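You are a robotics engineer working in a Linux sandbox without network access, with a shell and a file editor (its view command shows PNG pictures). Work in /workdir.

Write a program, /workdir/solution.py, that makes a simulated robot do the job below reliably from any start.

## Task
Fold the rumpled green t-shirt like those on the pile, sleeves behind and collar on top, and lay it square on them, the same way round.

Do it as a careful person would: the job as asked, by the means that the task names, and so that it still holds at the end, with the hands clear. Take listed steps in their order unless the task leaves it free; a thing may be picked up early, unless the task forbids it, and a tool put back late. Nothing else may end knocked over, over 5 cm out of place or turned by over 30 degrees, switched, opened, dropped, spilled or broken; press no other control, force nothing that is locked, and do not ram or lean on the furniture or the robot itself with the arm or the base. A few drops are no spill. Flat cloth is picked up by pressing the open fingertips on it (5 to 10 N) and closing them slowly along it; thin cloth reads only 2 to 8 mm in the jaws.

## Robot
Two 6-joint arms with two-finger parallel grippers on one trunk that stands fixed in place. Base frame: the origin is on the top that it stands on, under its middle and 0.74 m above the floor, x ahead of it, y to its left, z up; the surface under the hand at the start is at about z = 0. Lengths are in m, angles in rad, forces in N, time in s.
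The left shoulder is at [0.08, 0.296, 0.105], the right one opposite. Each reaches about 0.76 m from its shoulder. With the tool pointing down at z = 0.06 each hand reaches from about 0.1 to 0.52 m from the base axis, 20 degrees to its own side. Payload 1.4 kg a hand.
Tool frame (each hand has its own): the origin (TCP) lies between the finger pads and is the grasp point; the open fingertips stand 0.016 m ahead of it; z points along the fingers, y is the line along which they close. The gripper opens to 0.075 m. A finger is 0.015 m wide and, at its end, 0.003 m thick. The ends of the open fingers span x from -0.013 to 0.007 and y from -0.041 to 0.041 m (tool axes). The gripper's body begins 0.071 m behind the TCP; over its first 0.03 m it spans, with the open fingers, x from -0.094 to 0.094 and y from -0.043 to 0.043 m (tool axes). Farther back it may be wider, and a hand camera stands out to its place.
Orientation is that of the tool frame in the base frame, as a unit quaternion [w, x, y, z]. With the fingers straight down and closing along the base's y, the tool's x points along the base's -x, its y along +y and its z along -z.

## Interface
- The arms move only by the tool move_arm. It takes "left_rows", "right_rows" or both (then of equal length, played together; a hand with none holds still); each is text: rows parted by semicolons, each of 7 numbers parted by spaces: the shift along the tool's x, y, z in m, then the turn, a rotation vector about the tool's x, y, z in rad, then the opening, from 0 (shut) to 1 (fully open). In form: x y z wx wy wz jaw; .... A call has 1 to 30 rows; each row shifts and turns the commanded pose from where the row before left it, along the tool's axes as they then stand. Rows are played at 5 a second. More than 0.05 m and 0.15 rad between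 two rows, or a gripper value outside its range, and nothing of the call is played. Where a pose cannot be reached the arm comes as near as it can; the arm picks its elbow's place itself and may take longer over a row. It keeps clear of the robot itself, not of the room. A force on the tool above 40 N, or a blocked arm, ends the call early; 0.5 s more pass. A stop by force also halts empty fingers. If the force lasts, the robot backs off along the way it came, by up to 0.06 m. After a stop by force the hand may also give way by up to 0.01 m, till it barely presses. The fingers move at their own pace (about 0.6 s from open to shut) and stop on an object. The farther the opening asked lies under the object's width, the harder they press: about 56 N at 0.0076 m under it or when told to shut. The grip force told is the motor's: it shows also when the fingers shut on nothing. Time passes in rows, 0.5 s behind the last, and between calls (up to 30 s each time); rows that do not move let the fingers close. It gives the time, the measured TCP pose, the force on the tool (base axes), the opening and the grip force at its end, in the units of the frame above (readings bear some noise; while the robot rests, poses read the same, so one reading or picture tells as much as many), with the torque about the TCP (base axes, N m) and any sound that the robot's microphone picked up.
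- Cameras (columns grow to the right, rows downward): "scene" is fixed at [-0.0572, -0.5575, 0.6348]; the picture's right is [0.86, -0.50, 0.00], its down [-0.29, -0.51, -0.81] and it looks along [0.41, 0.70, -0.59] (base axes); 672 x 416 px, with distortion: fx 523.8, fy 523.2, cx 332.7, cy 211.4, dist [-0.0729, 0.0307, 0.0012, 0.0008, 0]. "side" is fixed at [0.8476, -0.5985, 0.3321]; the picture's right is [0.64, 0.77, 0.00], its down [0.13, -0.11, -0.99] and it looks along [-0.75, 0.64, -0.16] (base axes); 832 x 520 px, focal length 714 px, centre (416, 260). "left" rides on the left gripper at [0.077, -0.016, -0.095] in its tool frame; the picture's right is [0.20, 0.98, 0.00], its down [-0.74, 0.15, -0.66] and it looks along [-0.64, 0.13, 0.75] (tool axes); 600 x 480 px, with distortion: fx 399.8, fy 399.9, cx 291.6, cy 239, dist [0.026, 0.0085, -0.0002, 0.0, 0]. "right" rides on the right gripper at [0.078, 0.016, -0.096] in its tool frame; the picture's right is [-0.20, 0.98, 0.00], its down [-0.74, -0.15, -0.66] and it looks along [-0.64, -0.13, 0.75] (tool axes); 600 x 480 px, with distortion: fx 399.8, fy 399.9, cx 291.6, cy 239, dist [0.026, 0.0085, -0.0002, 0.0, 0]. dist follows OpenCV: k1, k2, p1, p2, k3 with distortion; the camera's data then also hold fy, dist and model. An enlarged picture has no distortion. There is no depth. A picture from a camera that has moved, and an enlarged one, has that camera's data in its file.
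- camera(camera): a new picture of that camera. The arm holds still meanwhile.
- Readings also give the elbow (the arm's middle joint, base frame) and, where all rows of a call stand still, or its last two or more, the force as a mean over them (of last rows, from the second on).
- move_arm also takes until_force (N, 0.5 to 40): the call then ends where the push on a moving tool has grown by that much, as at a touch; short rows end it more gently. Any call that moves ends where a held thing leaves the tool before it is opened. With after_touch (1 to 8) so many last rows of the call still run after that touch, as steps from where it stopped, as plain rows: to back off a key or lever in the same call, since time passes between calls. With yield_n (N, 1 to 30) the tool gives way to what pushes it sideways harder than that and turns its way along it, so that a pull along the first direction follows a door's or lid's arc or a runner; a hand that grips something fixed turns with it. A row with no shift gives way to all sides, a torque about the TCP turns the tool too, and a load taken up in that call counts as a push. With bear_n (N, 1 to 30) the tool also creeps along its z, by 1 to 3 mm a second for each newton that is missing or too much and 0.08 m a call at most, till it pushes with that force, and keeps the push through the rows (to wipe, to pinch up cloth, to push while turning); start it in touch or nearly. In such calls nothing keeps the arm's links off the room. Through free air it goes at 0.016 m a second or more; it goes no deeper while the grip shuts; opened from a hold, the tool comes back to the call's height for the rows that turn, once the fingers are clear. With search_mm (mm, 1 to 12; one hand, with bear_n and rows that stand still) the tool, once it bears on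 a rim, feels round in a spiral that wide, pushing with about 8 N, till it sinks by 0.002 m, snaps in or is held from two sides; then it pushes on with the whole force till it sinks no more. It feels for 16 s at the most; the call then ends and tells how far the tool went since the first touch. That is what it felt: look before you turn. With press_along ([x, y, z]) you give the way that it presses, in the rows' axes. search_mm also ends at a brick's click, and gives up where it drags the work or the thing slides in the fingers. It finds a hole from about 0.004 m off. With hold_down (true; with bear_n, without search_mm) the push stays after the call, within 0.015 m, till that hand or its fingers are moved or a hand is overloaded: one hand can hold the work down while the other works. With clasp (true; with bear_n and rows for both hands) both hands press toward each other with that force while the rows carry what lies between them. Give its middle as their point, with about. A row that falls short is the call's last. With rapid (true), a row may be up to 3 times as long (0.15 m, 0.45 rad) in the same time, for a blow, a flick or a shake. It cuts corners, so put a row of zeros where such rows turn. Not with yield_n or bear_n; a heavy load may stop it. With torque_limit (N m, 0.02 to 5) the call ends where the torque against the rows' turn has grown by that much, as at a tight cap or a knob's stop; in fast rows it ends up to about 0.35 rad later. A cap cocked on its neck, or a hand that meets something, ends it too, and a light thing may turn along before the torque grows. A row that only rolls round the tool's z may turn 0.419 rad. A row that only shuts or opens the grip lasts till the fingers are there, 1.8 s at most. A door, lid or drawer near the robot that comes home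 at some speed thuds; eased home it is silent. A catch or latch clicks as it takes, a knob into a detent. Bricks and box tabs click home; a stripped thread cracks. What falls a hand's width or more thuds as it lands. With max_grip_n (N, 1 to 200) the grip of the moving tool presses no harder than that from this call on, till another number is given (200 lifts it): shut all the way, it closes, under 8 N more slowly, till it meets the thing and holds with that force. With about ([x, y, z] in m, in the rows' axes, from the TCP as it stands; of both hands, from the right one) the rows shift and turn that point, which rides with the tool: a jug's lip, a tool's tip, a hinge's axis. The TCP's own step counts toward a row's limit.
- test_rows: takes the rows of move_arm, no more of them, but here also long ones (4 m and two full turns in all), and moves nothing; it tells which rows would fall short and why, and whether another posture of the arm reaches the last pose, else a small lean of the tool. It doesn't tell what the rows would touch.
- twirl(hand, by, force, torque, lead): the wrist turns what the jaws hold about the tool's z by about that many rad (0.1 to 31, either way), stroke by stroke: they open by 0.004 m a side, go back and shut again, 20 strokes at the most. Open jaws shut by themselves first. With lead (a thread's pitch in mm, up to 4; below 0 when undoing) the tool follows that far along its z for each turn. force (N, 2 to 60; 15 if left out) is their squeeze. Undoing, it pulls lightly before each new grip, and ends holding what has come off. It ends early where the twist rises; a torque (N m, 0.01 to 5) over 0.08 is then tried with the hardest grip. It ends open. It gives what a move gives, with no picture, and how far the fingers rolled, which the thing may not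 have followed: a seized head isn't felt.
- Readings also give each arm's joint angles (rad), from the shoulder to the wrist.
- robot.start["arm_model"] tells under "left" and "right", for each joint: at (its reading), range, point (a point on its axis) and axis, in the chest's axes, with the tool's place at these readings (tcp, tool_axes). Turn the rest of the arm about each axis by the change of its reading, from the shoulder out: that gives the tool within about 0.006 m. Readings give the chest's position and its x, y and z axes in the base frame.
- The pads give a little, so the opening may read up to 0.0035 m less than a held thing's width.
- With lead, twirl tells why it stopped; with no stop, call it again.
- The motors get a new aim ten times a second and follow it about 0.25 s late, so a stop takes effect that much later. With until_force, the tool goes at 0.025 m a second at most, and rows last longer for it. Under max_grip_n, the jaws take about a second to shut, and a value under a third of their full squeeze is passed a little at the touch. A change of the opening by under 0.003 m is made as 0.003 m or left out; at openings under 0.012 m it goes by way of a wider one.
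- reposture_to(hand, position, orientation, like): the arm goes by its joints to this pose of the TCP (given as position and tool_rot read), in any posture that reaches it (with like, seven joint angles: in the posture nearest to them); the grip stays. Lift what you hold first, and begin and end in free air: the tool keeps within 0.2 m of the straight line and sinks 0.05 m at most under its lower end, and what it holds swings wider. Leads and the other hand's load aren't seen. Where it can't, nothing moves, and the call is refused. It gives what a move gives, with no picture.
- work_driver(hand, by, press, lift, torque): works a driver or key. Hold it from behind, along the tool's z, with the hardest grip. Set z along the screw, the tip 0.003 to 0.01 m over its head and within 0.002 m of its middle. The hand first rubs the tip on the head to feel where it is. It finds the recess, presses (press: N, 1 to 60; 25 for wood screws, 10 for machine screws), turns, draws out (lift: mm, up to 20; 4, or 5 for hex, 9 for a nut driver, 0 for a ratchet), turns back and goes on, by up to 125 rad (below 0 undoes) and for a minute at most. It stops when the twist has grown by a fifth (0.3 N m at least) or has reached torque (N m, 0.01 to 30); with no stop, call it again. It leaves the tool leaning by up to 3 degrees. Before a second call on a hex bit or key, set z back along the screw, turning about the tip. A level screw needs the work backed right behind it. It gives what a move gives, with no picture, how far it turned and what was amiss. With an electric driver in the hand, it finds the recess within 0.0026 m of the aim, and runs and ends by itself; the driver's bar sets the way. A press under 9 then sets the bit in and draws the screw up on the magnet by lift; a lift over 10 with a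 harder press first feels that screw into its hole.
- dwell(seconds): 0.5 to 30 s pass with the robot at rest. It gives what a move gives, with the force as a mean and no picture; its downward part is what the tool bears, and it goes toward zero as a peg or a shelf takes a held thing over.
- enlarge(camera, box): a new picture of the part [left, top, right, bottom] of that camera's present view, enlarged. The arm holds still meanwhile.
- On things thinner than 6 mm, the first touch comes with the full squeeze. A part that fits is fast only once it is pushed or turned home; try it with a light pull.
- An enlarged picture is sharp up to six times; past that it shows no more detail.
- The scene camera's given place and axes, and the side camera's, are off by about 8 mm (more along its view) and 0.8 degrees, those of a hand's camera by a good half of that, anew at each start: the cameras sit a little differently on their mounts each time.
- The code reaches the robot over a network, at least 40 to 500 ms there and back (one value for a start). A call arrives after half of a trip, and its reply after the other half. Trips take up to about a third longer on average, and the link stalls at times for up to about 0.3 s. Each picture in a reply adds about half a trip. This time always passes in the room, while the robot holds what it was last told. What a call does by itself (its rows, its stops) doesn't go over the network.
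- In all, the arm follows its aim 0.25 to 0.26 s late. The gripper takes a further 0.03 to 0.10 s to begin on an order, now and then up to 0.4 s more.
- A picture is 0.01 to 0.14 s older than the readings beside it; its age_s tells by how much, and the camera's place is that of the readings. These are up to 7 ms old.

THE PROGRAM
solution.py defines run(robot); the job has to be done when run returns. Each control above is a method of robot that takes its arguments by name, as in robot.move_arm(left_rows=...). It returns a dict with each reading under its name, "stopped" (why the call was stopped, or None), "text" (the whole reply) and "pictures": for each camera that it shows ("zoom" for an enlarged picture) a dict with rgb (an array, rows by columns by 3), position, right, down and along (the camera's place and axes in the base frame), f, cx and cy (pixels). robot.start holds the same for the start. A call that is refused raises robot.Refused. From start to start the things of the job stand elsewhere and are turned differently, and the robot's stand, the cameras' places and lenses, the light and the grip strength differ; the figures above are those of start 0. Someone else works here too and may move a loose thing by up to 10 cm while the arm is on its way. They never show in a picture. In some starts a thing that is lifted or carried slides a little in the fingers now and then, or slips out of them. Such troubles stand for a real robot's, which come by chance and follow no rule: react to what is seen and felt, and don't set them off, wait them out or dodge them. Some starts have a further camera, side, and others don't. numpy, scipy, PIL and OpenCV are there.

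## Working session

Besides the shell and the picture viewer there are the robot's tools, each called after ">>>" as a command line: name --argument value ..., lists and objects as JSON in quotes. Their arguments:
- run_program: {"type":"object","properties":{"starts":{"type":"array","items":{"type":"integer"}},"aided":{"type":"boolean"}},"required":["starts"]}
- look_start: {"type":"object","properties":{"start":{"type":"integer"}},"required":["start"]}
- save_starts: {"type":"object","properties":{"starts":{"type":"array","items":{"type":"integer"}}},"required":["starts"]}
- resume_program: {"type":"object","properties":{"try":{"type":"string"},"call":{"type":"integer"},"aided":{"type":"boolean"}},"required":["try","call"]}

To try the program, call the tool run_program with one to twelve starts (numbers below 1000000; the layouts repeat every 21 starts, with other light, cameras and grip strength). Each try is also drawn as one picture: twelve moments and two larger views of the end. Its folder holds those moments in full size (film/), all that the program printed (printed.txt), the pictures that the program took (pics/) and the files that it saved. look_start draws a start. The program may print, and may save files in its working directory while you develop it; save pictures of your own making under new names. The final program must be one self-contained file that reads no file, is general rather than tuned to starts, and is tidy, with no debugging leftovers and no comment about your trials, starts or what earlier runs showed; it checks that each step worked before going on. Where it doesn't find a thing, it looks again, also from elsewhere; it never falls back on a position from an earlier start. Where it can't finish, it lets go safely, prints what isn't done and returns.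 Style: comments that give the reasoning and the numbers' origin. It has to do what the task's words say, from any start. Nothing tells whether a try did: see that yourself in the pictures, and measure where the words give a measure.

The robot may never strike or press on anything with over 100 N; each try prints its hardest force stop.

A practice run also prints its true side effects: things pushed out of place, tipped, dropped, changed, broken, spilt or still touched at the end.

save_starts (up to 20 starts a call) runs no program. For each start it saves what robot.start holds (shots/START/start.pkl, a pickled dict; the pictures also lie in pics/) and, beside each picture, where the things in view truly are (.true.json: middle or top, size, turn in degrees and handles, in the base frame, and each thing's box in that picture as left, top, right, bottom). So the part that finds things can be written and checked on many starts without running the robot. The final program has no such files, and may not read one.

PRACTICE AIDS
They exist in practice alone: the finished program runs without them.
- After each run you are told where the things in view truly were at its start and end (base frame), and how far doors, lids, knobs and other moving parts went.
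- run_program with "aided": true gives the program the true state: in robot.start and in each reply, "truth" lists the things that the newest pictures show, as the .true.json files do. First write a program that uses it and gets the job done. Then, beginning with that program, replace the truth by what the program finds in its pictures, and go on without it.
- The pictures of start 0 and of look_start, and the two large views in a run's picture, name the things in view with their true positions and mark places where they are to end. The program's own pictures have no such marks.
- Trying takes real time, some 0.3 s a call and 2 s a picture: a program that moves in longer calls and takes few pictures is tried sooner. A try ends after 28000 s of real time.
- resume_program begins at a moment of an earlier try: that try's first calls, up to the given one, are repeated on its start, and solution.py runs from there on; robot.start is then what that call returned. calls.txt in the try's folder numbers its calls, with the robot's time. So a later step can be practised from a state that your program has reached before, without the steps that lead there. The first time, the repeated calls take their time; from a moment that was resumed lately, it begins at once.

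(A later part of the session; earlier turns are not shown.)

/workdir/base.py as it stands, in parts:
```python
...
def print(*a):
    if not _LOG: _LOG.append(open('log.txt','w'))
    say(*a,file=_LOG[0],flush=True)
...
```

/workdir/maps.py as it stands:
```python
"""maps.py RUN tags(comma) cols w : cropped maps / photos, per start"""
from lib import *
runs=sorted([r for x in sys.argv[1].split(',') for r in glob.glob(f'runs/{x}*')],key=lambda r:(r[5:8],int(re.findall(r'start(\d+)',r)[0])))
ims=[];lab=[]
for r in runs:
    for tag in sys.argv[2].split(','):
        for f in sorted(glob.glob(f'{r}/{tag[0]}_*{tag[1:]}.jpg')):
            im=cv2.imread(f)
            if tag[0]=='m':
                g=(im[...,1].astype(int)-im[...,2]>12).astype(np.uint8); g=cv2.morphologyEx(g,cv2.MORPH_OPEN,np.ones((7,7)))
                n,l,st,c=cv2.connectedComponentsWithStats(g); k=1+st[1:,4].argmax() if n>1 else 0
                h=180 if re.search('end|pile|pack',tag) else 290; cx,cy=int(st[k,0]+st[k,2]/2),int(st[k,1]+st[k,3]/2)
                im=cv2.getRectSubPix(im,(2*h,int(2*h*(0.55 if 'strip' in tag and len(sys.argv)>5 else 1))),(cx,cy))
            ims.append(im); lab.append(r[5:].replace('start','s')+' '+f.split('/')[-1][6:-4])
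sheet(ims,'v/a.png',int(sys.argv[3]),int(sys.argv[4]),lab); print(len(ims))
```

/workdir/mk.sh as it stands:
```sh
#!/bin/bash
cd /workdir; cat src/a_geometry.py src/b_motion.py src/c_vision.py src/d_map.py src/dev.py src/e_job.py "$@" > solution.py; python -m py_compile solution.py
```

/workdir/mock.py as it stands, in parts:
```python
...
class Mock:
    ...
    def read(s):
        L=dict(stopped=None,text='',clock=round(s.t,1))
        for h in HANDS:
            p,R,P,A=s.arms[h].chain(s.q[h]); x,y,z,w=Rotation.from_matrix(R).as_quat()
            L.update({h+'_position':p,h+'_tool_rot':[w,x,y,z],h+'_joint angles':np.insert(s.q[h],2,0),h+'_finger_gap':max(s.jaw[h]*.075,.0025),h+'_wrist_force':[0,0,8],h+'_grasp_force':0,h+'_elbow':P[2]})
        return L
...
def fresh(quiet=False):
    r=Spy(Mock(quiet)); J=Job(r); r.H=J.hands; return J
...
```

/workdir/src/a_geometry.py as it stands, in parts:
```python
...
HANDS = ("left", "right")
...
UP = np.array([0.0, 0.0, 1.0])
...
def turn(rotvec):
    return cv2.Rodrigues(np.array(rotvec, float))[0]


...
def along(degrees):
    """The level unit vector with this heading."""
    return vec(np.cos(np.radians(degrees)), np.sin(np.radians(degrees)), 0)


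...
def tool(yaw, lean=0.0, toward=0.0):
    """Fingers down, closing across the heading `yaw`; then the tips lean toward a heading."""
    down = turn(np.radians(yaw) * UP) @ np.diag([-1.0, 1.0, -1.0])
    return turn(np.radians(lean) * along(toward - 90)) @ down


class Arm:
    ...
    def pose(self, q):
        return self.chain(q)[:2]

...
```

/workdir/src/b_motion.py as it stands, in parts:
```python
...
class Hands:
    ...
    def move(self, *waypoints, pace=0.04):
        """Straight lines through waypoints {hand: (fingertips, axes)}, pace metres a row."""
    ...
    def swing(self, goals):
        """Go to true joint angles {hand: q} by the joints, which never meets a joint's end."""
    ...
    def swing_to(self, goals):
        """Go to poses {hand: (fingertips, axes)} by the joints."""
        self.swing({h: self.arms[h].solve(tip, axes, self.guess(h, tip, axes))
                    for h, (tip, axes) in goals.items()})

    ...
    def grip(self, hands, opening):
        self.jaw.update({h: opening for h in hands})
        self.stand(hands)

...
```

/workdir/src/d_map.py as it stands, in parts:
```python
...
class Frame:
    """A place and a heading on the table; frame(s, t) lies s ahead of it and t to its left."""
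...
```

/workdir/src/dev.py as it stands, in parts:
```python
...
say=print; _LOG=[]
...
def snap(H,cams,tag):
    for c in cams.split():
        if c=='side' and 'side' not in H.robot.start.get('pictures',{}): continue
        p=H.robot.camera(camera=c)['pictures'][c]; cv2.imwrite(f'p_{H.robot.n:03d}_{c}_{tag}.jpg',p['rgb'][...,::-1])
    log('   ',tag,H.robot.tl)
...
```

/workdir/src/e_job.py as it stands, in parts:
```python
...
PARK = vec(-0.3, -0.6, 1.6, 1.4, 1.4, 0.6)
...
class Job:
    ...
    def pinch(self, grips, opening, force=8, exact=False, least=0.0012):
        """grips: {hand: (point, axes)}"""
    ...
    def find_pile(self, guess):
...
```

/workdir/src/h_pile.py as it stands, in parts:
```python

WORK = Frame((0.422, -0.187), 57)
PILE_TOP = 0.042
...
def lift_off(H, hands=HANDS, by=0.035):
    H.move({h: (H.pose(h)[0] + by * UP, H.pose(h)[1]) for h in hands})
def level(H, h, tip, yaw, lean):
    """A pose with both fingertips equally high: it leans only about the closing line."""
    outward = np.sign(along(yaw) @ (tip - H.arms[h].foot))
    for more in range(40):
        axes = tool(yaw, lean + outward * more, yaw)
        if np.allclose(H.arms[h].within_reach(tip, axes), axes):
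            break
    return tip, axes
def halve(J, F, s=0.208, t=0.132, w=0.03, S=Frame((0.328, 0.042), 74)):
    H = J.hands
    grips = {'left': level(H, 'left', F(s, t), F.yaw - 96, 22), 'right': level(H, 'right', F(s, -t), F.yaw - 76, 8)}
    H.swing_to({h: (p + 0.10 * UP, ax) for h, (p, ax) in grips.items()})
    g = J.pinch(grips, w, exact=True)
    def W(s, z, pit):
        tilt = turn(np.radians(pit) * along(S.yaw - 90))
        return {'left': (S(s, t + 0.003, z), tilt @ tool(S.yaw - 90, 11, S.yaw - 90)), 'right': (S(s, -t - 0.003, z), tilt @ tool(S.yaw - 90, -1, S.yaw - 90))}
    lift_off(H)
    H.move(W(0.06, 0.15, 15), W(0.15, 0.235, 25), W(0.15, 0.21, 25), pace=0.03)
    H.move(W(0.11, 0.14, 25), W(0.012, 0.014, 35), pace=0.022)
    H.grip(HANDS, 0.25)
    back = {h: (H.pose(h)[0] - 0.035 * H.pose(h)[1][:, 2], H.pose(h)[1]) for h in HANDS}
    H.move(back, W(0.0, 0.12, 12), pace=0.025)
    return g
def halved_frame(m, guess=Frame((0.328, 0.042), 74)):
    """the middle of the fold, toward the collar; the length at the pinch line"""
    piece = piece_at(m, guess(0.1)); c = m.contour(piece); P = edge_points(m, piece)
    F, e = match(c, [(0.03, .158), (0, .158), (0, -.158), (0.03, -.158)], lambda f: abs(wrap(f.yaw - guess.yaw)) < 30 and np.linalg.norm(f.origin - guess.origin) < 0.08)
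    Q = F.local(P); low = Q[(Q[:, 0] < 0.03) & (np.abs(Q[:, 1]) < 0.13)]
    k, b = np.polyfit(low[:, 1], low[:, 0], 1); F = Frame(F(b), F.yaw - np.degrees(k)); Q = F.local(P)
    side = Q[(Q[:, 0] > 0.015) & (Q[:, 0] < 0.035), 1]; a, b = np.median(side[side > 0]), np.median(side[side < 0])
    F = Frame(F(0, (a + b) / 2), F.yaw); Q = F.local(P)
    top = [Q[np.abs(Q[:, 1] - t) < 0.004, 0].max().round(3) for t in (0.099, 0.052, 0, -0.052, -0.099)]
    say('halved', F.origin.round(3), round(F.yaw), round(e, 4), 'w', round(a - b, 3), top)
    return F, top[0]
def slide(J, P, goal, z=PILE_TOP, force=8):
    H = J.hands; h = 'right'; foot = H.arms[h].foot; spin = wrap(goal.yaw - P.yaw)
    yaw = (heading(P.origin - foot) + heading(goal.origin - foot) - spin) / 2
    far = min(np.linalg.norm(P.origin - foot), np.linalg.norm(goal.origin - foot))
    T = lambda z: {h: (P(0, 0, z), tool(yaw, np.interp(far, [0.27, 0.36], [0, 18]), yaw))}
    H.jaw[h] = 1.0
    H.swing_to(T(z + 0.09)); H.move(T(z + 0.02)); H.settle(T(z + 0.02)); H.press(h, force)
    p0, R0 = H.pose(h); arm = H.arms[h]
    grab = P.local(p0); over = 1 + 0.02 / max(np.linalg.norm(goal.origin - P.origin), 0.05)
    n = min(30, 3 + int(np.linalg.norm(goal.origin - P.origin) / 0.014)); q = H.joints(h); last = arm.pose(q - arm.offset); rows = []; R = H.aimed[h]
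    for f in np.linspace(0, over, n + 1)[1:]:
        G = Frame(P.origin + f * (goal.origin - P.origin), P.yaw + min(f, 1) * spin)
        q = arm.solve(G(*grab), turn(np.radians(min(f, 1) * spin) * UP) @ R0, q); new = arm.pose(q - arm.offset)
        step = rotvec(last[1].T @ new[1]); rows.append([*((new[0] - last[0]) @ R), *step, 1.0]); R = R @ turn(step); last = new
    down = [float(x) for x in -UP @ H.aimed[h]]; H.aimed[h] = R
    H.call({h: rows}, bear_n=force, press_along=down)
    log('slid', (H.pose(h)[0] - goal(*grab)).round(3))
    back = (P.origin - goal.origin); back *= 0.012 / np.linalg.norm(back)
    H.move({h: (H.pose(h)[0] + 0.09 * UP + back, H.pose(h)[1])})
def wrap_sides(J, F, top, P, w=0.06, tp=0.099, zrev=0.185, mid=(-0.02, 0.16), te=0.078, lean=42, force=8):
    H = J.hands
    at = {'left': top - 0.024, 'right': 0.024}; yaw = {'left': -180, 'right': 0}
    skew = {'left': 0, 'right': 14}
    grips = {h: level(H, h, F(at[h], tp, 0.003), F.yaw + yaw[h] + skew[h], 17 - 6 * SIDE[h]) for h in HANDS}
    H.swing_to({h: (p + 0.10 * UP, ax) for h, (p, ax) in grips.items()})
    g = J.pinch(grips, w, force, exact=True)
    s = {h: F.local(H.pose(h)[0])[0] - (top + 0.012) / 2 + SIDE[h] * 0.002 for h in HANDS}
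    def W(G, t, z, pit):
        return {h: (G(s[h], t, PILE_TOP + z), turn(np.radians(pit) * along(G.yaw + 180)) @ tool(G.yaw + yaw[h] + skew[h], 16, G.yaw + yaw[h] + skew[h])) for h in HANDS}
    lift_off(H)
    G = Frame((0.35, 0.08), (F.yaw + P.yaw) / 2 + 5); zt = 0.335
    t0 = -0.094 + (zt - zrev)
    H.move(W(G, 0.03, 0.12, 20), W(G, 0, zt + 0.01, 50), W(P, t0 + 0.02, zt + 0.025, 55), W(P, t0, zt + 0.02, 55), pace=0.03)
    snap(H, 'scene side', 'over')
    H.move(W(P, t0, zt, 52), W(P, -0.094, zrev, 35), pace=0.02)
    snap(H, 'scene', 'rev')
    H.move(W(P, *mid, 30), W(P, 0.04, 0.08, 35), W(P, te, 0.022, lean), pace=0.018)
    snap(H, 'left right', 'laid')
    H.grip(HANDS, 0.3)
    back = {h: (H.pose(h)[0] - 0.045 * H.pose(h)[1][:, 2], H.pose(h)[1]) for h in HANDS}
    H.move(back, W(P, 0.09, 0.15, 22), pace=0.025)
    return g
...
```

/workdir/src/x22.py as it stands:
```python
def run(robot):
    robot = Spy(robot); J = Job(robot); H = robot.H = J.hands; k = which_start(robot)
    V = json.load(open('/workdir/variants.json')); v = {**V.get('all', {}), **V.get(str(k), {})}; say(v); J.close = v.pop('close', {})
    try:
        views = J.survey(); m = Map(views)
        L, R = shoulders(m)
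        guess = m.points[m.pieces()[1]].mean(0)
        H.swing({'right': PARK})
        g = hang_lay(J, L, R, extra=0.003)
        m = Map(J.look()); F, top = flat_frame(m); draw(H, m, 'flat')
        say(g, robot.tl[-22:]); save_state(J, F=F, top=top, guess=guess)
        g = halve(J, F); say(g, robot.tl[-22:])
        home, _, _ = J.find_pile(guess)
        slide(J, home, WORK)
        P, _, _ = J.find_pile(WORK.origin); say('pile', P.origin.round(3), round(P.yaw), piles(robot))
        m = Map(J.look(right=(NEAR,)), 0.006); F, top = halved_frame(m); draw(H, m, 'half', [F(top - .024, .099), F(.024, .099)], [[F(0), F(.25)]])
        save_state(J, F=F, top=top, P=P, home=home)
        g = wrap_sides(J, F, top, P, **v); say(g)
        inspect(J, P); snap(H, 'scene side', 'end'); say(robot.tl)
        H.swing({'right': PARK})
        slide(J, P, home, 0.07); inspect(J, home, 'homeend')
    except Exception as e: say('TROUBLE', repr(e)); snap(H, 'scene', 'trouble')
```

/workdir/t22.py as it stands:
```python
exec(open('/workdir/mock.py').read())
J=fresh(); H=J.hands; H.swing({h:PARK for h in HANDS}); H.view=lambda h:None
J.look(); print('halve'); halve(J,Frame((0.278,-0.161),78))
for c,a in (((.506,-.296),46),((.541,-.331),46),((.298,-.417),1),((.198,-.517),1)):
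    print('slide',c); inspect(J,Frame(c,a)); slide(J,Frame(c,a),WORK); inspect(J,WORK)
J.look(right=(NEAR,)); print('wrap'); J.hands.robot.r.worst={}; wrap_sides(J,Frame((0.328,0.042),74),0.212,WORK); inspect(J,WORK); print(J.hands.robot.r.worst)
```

View /workdir/v/a.png

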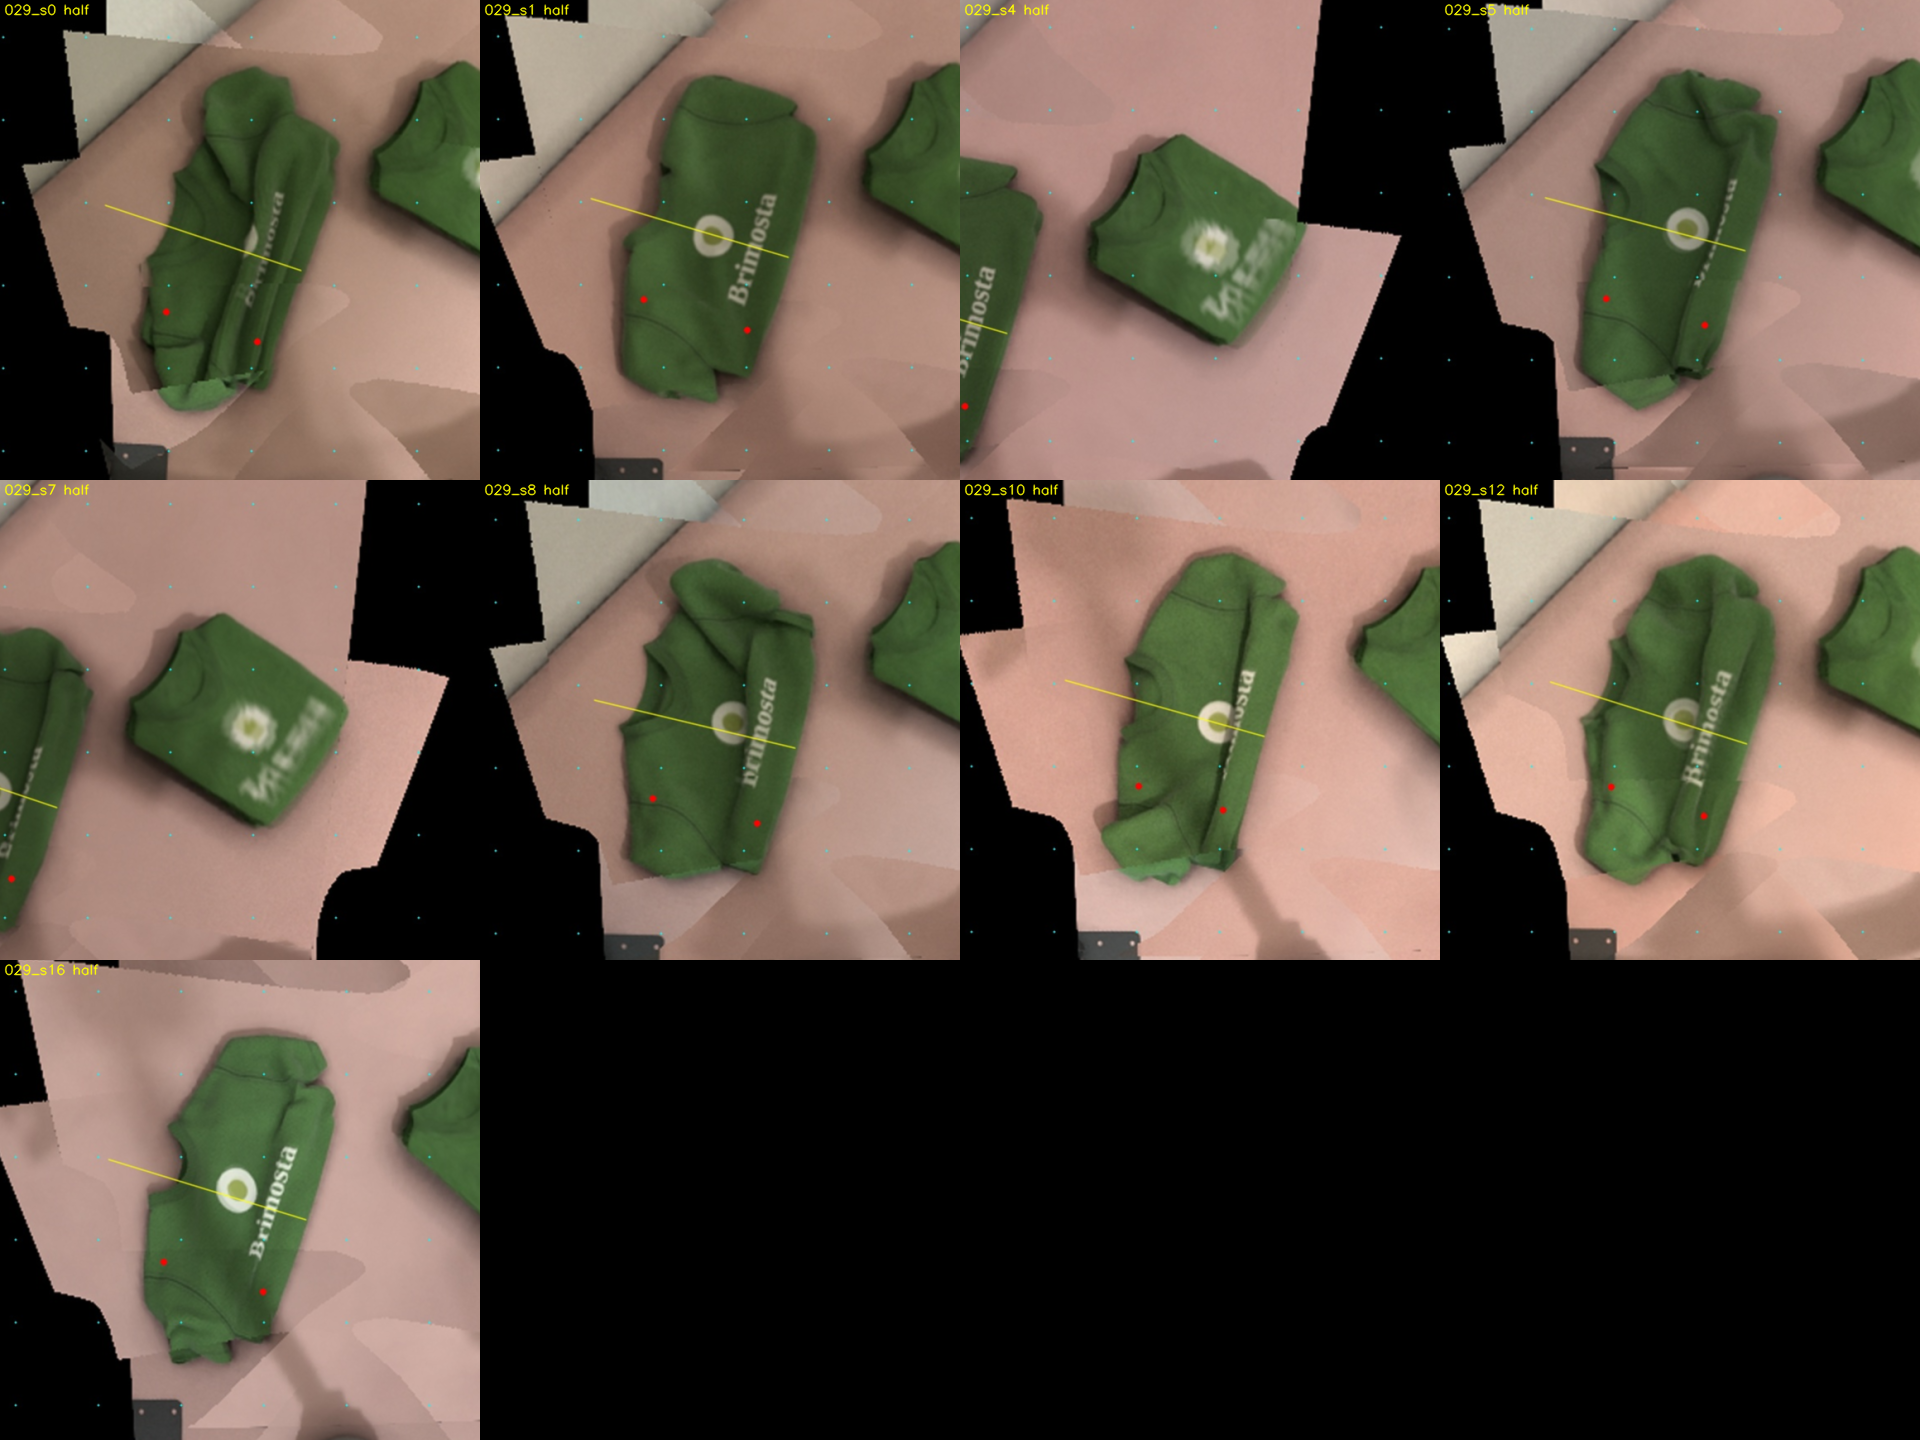

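```bash
cd /workdir && cat > t23.py <<'EOF'
exec(open('/workdir/mock.py').read())
J=fresh(True); H=J.hands
def trial(S,a0,hi,pl,pr,ll):
    def W(s,z,pl,pr,a=0,ll=11):
        G=Frame(S(s),S.yaw+a)
        T=lambda pit:turn(np.radians(pit)*along(G.yaw-90))
        return {'left':(G(0,.135,z),T(pl)@tool(G.yaw-90,ll,G.yaw-90)),'right':(G(0,-.135,z),T(pr)@tool(G.yaw-90,-1,G.yaw-90))}
    H.swing({h:PARK for h in HANDS}); H.swing_to(W(0.02,.1,10,10)); H.robot.r.worst={}
    H.move(W(hi,.22,pl,pr,a0,ll)); e=np.linalg.norm(H.pose('right')[0]-W(hi,.22,pl,pr,a0)['right'][0])
    H.move(W(.12,.18,pl,pr,a0*.7,ll),W(0,.014,30,30))
    w=H.robot.r.worst; return f'e{e:.3f} '+' '.join(f"{k} {w[k][0]:.3f} {w[k][1]}" for k in ('arms','self','w45','s45','s0','w0','mast'))
for c,a in (((.322,.01),76),((.322,.0),70)):
  for a0 in (0,-10):
    for hi in (.2,.22):
      for pl,pr,ll in ((35,40,11),(20,40,25),(0,40,25)):
        print(c,a,a0,hi,pl,pr,ll,trial(Frame(c,a),a0,hi,pl,pr,ll))
EOF
time python t23.py
```

```text
(0.322, 0.01) 76 0 0.2 35 40 11 e0.000 arms 0.046 body/cam self 0.046 l w45 0.087 rfinger s45 0.084 lelbow s0 0.042 lelbow w0 0.027 rw2 mast 0.008 lcam
(0.322, 0.01) 76 0 0.2 20 40 25 e0.000 arms 0.051 body/cam self 0.043 l w45 0.087 rfinger s45 0.087 lelbow s0 0.054 lelbow w0 0.027 rw2 mast 0.008 lcam
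(0.322, 0.01) 76 0 0.2 0 40 25 e0.000 arms 0.052 body/cam self 0.044 l w45 0.087 rfinger s45 0.074 lelbow s0 0.053 lelbow w0 0.027 rw2 mast 0.008 lcam
(0.322, 0.01) 76 0 0.22 35 40 11 e0.000 arms 0.045 body/cam self 0.038 l w45 0.071 rfinger s45 0.084 lelbow s0 0.048 lelbow w0 0.027 rw2 mast 0.008 lcam
(0.322, 0.01) 76 0 0.22 20 40 25 e0.000 arms 0.051 body/cam self 0.038 l w45 0.071 rfinger s45 0.085 lelbow s0 0.058 lelbow w0 0.027 rw2 mast 0.008 lcam
(0.322, 0.01) 76 0 0.22 0 40 25 e0.000 arms 0.052 body/cam self 0.042 l w45 0.071 rfinger s45 0.073 lelbow s0 0.053 lelbow w0 0.027 rw2 mast 0.008 lcam
(0.322, 0.01) 76 -10 0.2 35 40 11 e0.000 arms 0.046 body/cam self 0.029 l w45 0.108 rfinger s45 0.090 lelbow s0 0.053 lelbow w0 0.036 rw2 mast 0.008 lcam
(0.322, 0.01) 76 -10 0.2 20 40 25 e0.000 arms 0.051 body/cam self 0.035 l w45 0.109 rfinger s45 0.079 lelbow s0 0.055 lelbow w0 0.036 rw2 mast 0.008 lcam
(0.322, 0.01) 76 -10 0.2 0 40 25 e0.000 arms 0.052 body/cam self 0.039 l w45 0.108 rfinger s45 0.074 lelbow s0 0.054 lelbow w0 0.036 rw2 mast 0.008 lcam
(0.322, 0.01) 76 -10 0.22 35 40 11 e0.000 arms 0.046 body/cam self 0.028 l w45 0.092 rfinger s45 0.093 lelbow s0 0.058 lelbow w0 0.036 rw2 mast 0.008 lcam
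(0.322, 0.01) 76 -10 0.22 20 40 25 e0.000 arms 0.050 body/cam self 0.034 l w45 0.092 rfinger s45 0.075 lelbow s0 0.054 lelbow w0 0.036 rw2 mast 0.008 lcam
(0.322, 0.01) 76 -10 0.22 0 40 25 e0.000 arms 0.051 body/cam self 0.038 l w45 0.092 rfinger s45 0.074 lelbow s0 0.054 lelbow w0 0.036 rw2 mast 0.008 lcam
(0.322, 0.0) 70 0 0.2 35 40 11 e0.000 arms 0.051 body/cam self 0.043 l w45 0.098 rfinger s45 0.120 lelbow s0 0.074 lelbow w0 0.030 rbody mast 0.017 lcam
(0.322, 0.0) 70 0 0.2 20 40 25 e0.000 arms 0.056 body/cam self 0.046 l w45 0.098 rfinger s45 0.108 lelbow s0 0.072 lelbow w0 0.030 rbody mast 0.017 lcam
(0.322, 0.0) 70 0 0.2 0 40 25 e0.000 arms 0.057 body/cam self 0.049 l w45 0.098 rfinger s45 0.095 lelbow s0 0.063 lelbow w0 0.030 rbody mast 0.017 lcam
(0.322, 0.0) 70 0 0.22 35 40 11 e0.000 arms 0.051 body/cam self 0.040 l w45 0.081 rfinger s45 0.124 lelbow s0 0.080 lelbow w0 0.024 rbody mast 0.017 lcam
(0.322, 0.0) 70 0 0.22 20 40 25 e0.000 arms 0.056 body/cam self 0.044 l w45 0.081 rfinger s45 0.102 lelbow s0 0.071 lelbow w0 0.024 rbody mast 0.017 lcam
(0.322, 0.0) 70 0 0.22 0 40 25 e0.000 arms 0.057 body/cam self 0.047 l w45 0.081 rfinger s45 0.094 lelbow s0 0.063 lelbow w0 0.024 rbody mast 0.017 lcam
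(0.322, 0.0) 70 -10 0.2 35 40 11 e0.000 arms 0.051 body/cam self 0.037 l w45 0.119 rfinger s45 0.128 lelbow s0 0.084 lelbow w0 0.044 rw2 mast 0.017 lcam
(0.322, 0.0) 70 -10 0.2 20 40 25 e0.000 arms 0.056 body/cam self 0.043 l w45 0.119 rfinger s45 0.090 lelbow s0 0.062 lelbow w0 0.044 rw2 mast 0.017 lcam
(0.322, 0.0) 70 -10 0.2 0 40 25 e0.000 arms 0.057 body/cam self 0.046 l w45 0.115 lw2 s45 0.093 lelbow s0 0.066 lelbow w0 0.044 rw2 mast 0.017 lcam
(0.322, 0.0) 70 -10 0.22 35 40 11 e0.000 arms 0.051 body/cam self 0.036 l w45 0.102 rfinger s45 0.133 lelbow s0 0.087 lelbow w0 0.042 rbody mast 0.017 lcam
(0.322, 0.0) 70 -10 0.22 20 40 25 e0.000 arms 0.055 body/cam self 0.042 l w45 0.102 rfinger s45 0.088 lelbow s0 0.062 lelbow w0 0.042 rbody mast 0.017 lcam
(0.322, 0.0) 70 -10 0.22 0 40 25 e0.000 arms 0.056 body/cam self 0.045 l w45 0.095 lw2 s45 0.092 lelbow s0 0.066 lelbow w0 0.042 rbody mast 0.017 lcam
real	0m4.464s
user	0m4.545s
sys	0m0.072s
```

```bash
cd /workdir && python - <<'EOF'
s=open('src/h_pile.py').read()
a=s.index("def halve("); b=s.index("def halved_frame")
s=s[:a]+'''HALVED = Frame((0.335, 0.003), 70)
def halve(J, F, s=0.202, t=0.132, w=0.03, S=HALVED, hi=(0.215, 0.215), mid=(0.14, 0.18), pit=38):
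    H = J.hands
    grips = {'left': level(H, 'left', F(s, t), F.yaw - 96, 22), 'right': level(H, 'right', F(s, -t), F.yaw - 76, 8)}
    H.swing_to({h: (p + 0.10 * UP, ax) for h, (p, ax) in grips.items()})
    g = J.pinch(grips, w, exact=True)
    def W(s, z, pit, ll=16):
        tilt = turn(np.radians(pit) * along(S.yaw - 90))
        return {'left': (S(s, t + 0.003, z), tilt @ tool(S.yaw - 90, ll, S.yaw - 90)), 'right': (S(s, -t - 0.003, z), tilt @ tool(S.yaw - 90, -1, S.yaw - 90))}
    lift_off(H)
    H.move(W(0.10, 0.15, 15), W(*hi, pit), pace=0.03)
    snap(H, 'scene', 'hang')
    H.move(W(*mid, pit), W(0.008, 0.016, 28, 10), pace=0.022)
    H.grip(HANDS, 0.25)
    back = {h: (H.pose(h)[0] - 0.03 * H.pose(h)[1][:, 2], H.pose(h)[1]) for h in HANDS}
    H.move(back, W(0.02, 0.12, 10, 10), pace=0.025)
    return g
'''+s[b:]
s=s.replace("guess=Frame((0.328, 0.042), 74)","guess=HALVED")
s=s.replace("WORK = Frame((0.422, -0.187), 57)","WORK = Frame((0.425, -0.2), 64)")
s=s.replace("over = 1 + 0.02 /","over = 1 + 0.008 /")
s=s.replace("at = {'left': top - 0.024, 'right': 0.024}","at = {'left': max(top - 0.024, 0.184), 'right': 0.022}")
open('src/h_pile.py','w').write(s)
s=open('t22.py').read().replace("Frame((0.328,0.042),74)","HALVED").replace("(0.278,-0.161),78","(0.283,-0.167),79"); open('t22.py','w').write(s)
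s=open('src/x22.py').read()
s=s.replace("J.close = v.pop('close', {})","J.close = v.pop('close', {}); vh = v.pop('halve', {})").replace("halve(J, F);","halve(J, F, **vh);")
s=s.replace("        P, _, _ = J.find_pile(WORK.origin); say","""        P, _, _ = J.find_pile(WORK.origin)
        if abs(P.yaw - WORK.yaw) > 6 or np.linalg.norm(P.origin - WORK.origin) > 0.018:
            say('first', P.origin.round(3), round(P.yaw)); slide(J, P, WORK); P, _, _ = J.find_pile(WORK.origin)
        say""")
open('src/x22.py','w').write(s)
s=open('maps.py').read()
s=s.replace("k=1+st[1:,4].argmax() if n>1 else 0","k=1+st[1:,4].argmax() if n>1 else 0\n                if 'half' in tag: k=1+np.where(st[1:,4]>8000,c[1:,0],1e9).argmin()")
open('maps.py','w').write(s)
EOF
./mk.sh src/f_steps.py src/h_pile.py src/x22.py && python t22.py | cut -c1-800 | grep -v "w0 "
cat > variants.json <<'EOF'
{"all":{"w":0.06,"zrev":0.185,"close":{"max_grip_n":25}},
"0":{},
"1":{"zrev":0.205,"halve":{"hi":[0.215,0.2],"mid":[0.14,0.165]}},
"5":{"zrev":0.165,"halve":{"hi":[0.23,0.23],"mid":[0.14,0.19]}},
"12":{"w":0.07,"halve":{"s":0.195,"hi":[0.2,0.195],"mid":[0.14,0.165]}},
"7":{"w":0.05,"halve":{"s":0.21,"hi":[0.23,0.225],"mid":[0.14,0.19]}},
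"8":{"zrev":0.205,"w":0.07},
"4":{"halve":{"hi":[0.215,0.2],"mid":[0.12,0.165]}},
"10":{"halve":{"hi":[0.23,0.215],"mid":[0.12,0.18]}},
"3":{"zrev":0.205},
"13":{"halve":{"pit":50}}}
EOF
```

```text
1 {'l': [243, 302, 309], 'r': [243, -301, 309]} ['w45 -0.045 lw2']
halve
17 {'l': [211, 66, 136], 'r': [464, -30, 135]} ['mast 0.024 lcam']
slide (0.506, -0.296)
slide (0.541, -0.331)
slide (0.298, -0.417)
slide (0.198, -0.517)
wrap
{'jump': (np.float64(-0.28192093773561044), 'l'), 'ik': (np.float64(-3.05999077476503e-05), 'r'), 'elbow': (np.float64(0.856990476999721), 'r'), 'arms': (np.float64(0.03737536986589765), 'body/body'), 'w45': (np.float64(0.02957647504117885), 'lcam'), 's45': (np.float64(0.11414493138038684), 'lelbow'), 'w0': (np.float64(0.032846407130993086), 'lbody'), 's0': (np.float64(0.07924263065728189), 'lbody'), 'table': (np.float64(0.030946196938419764), 'rfinger'), 'mast': (np.float64(0.09683333094127008), 'rw1'), 'self': (np.float64(0.06299878875974274), 'r')}
```

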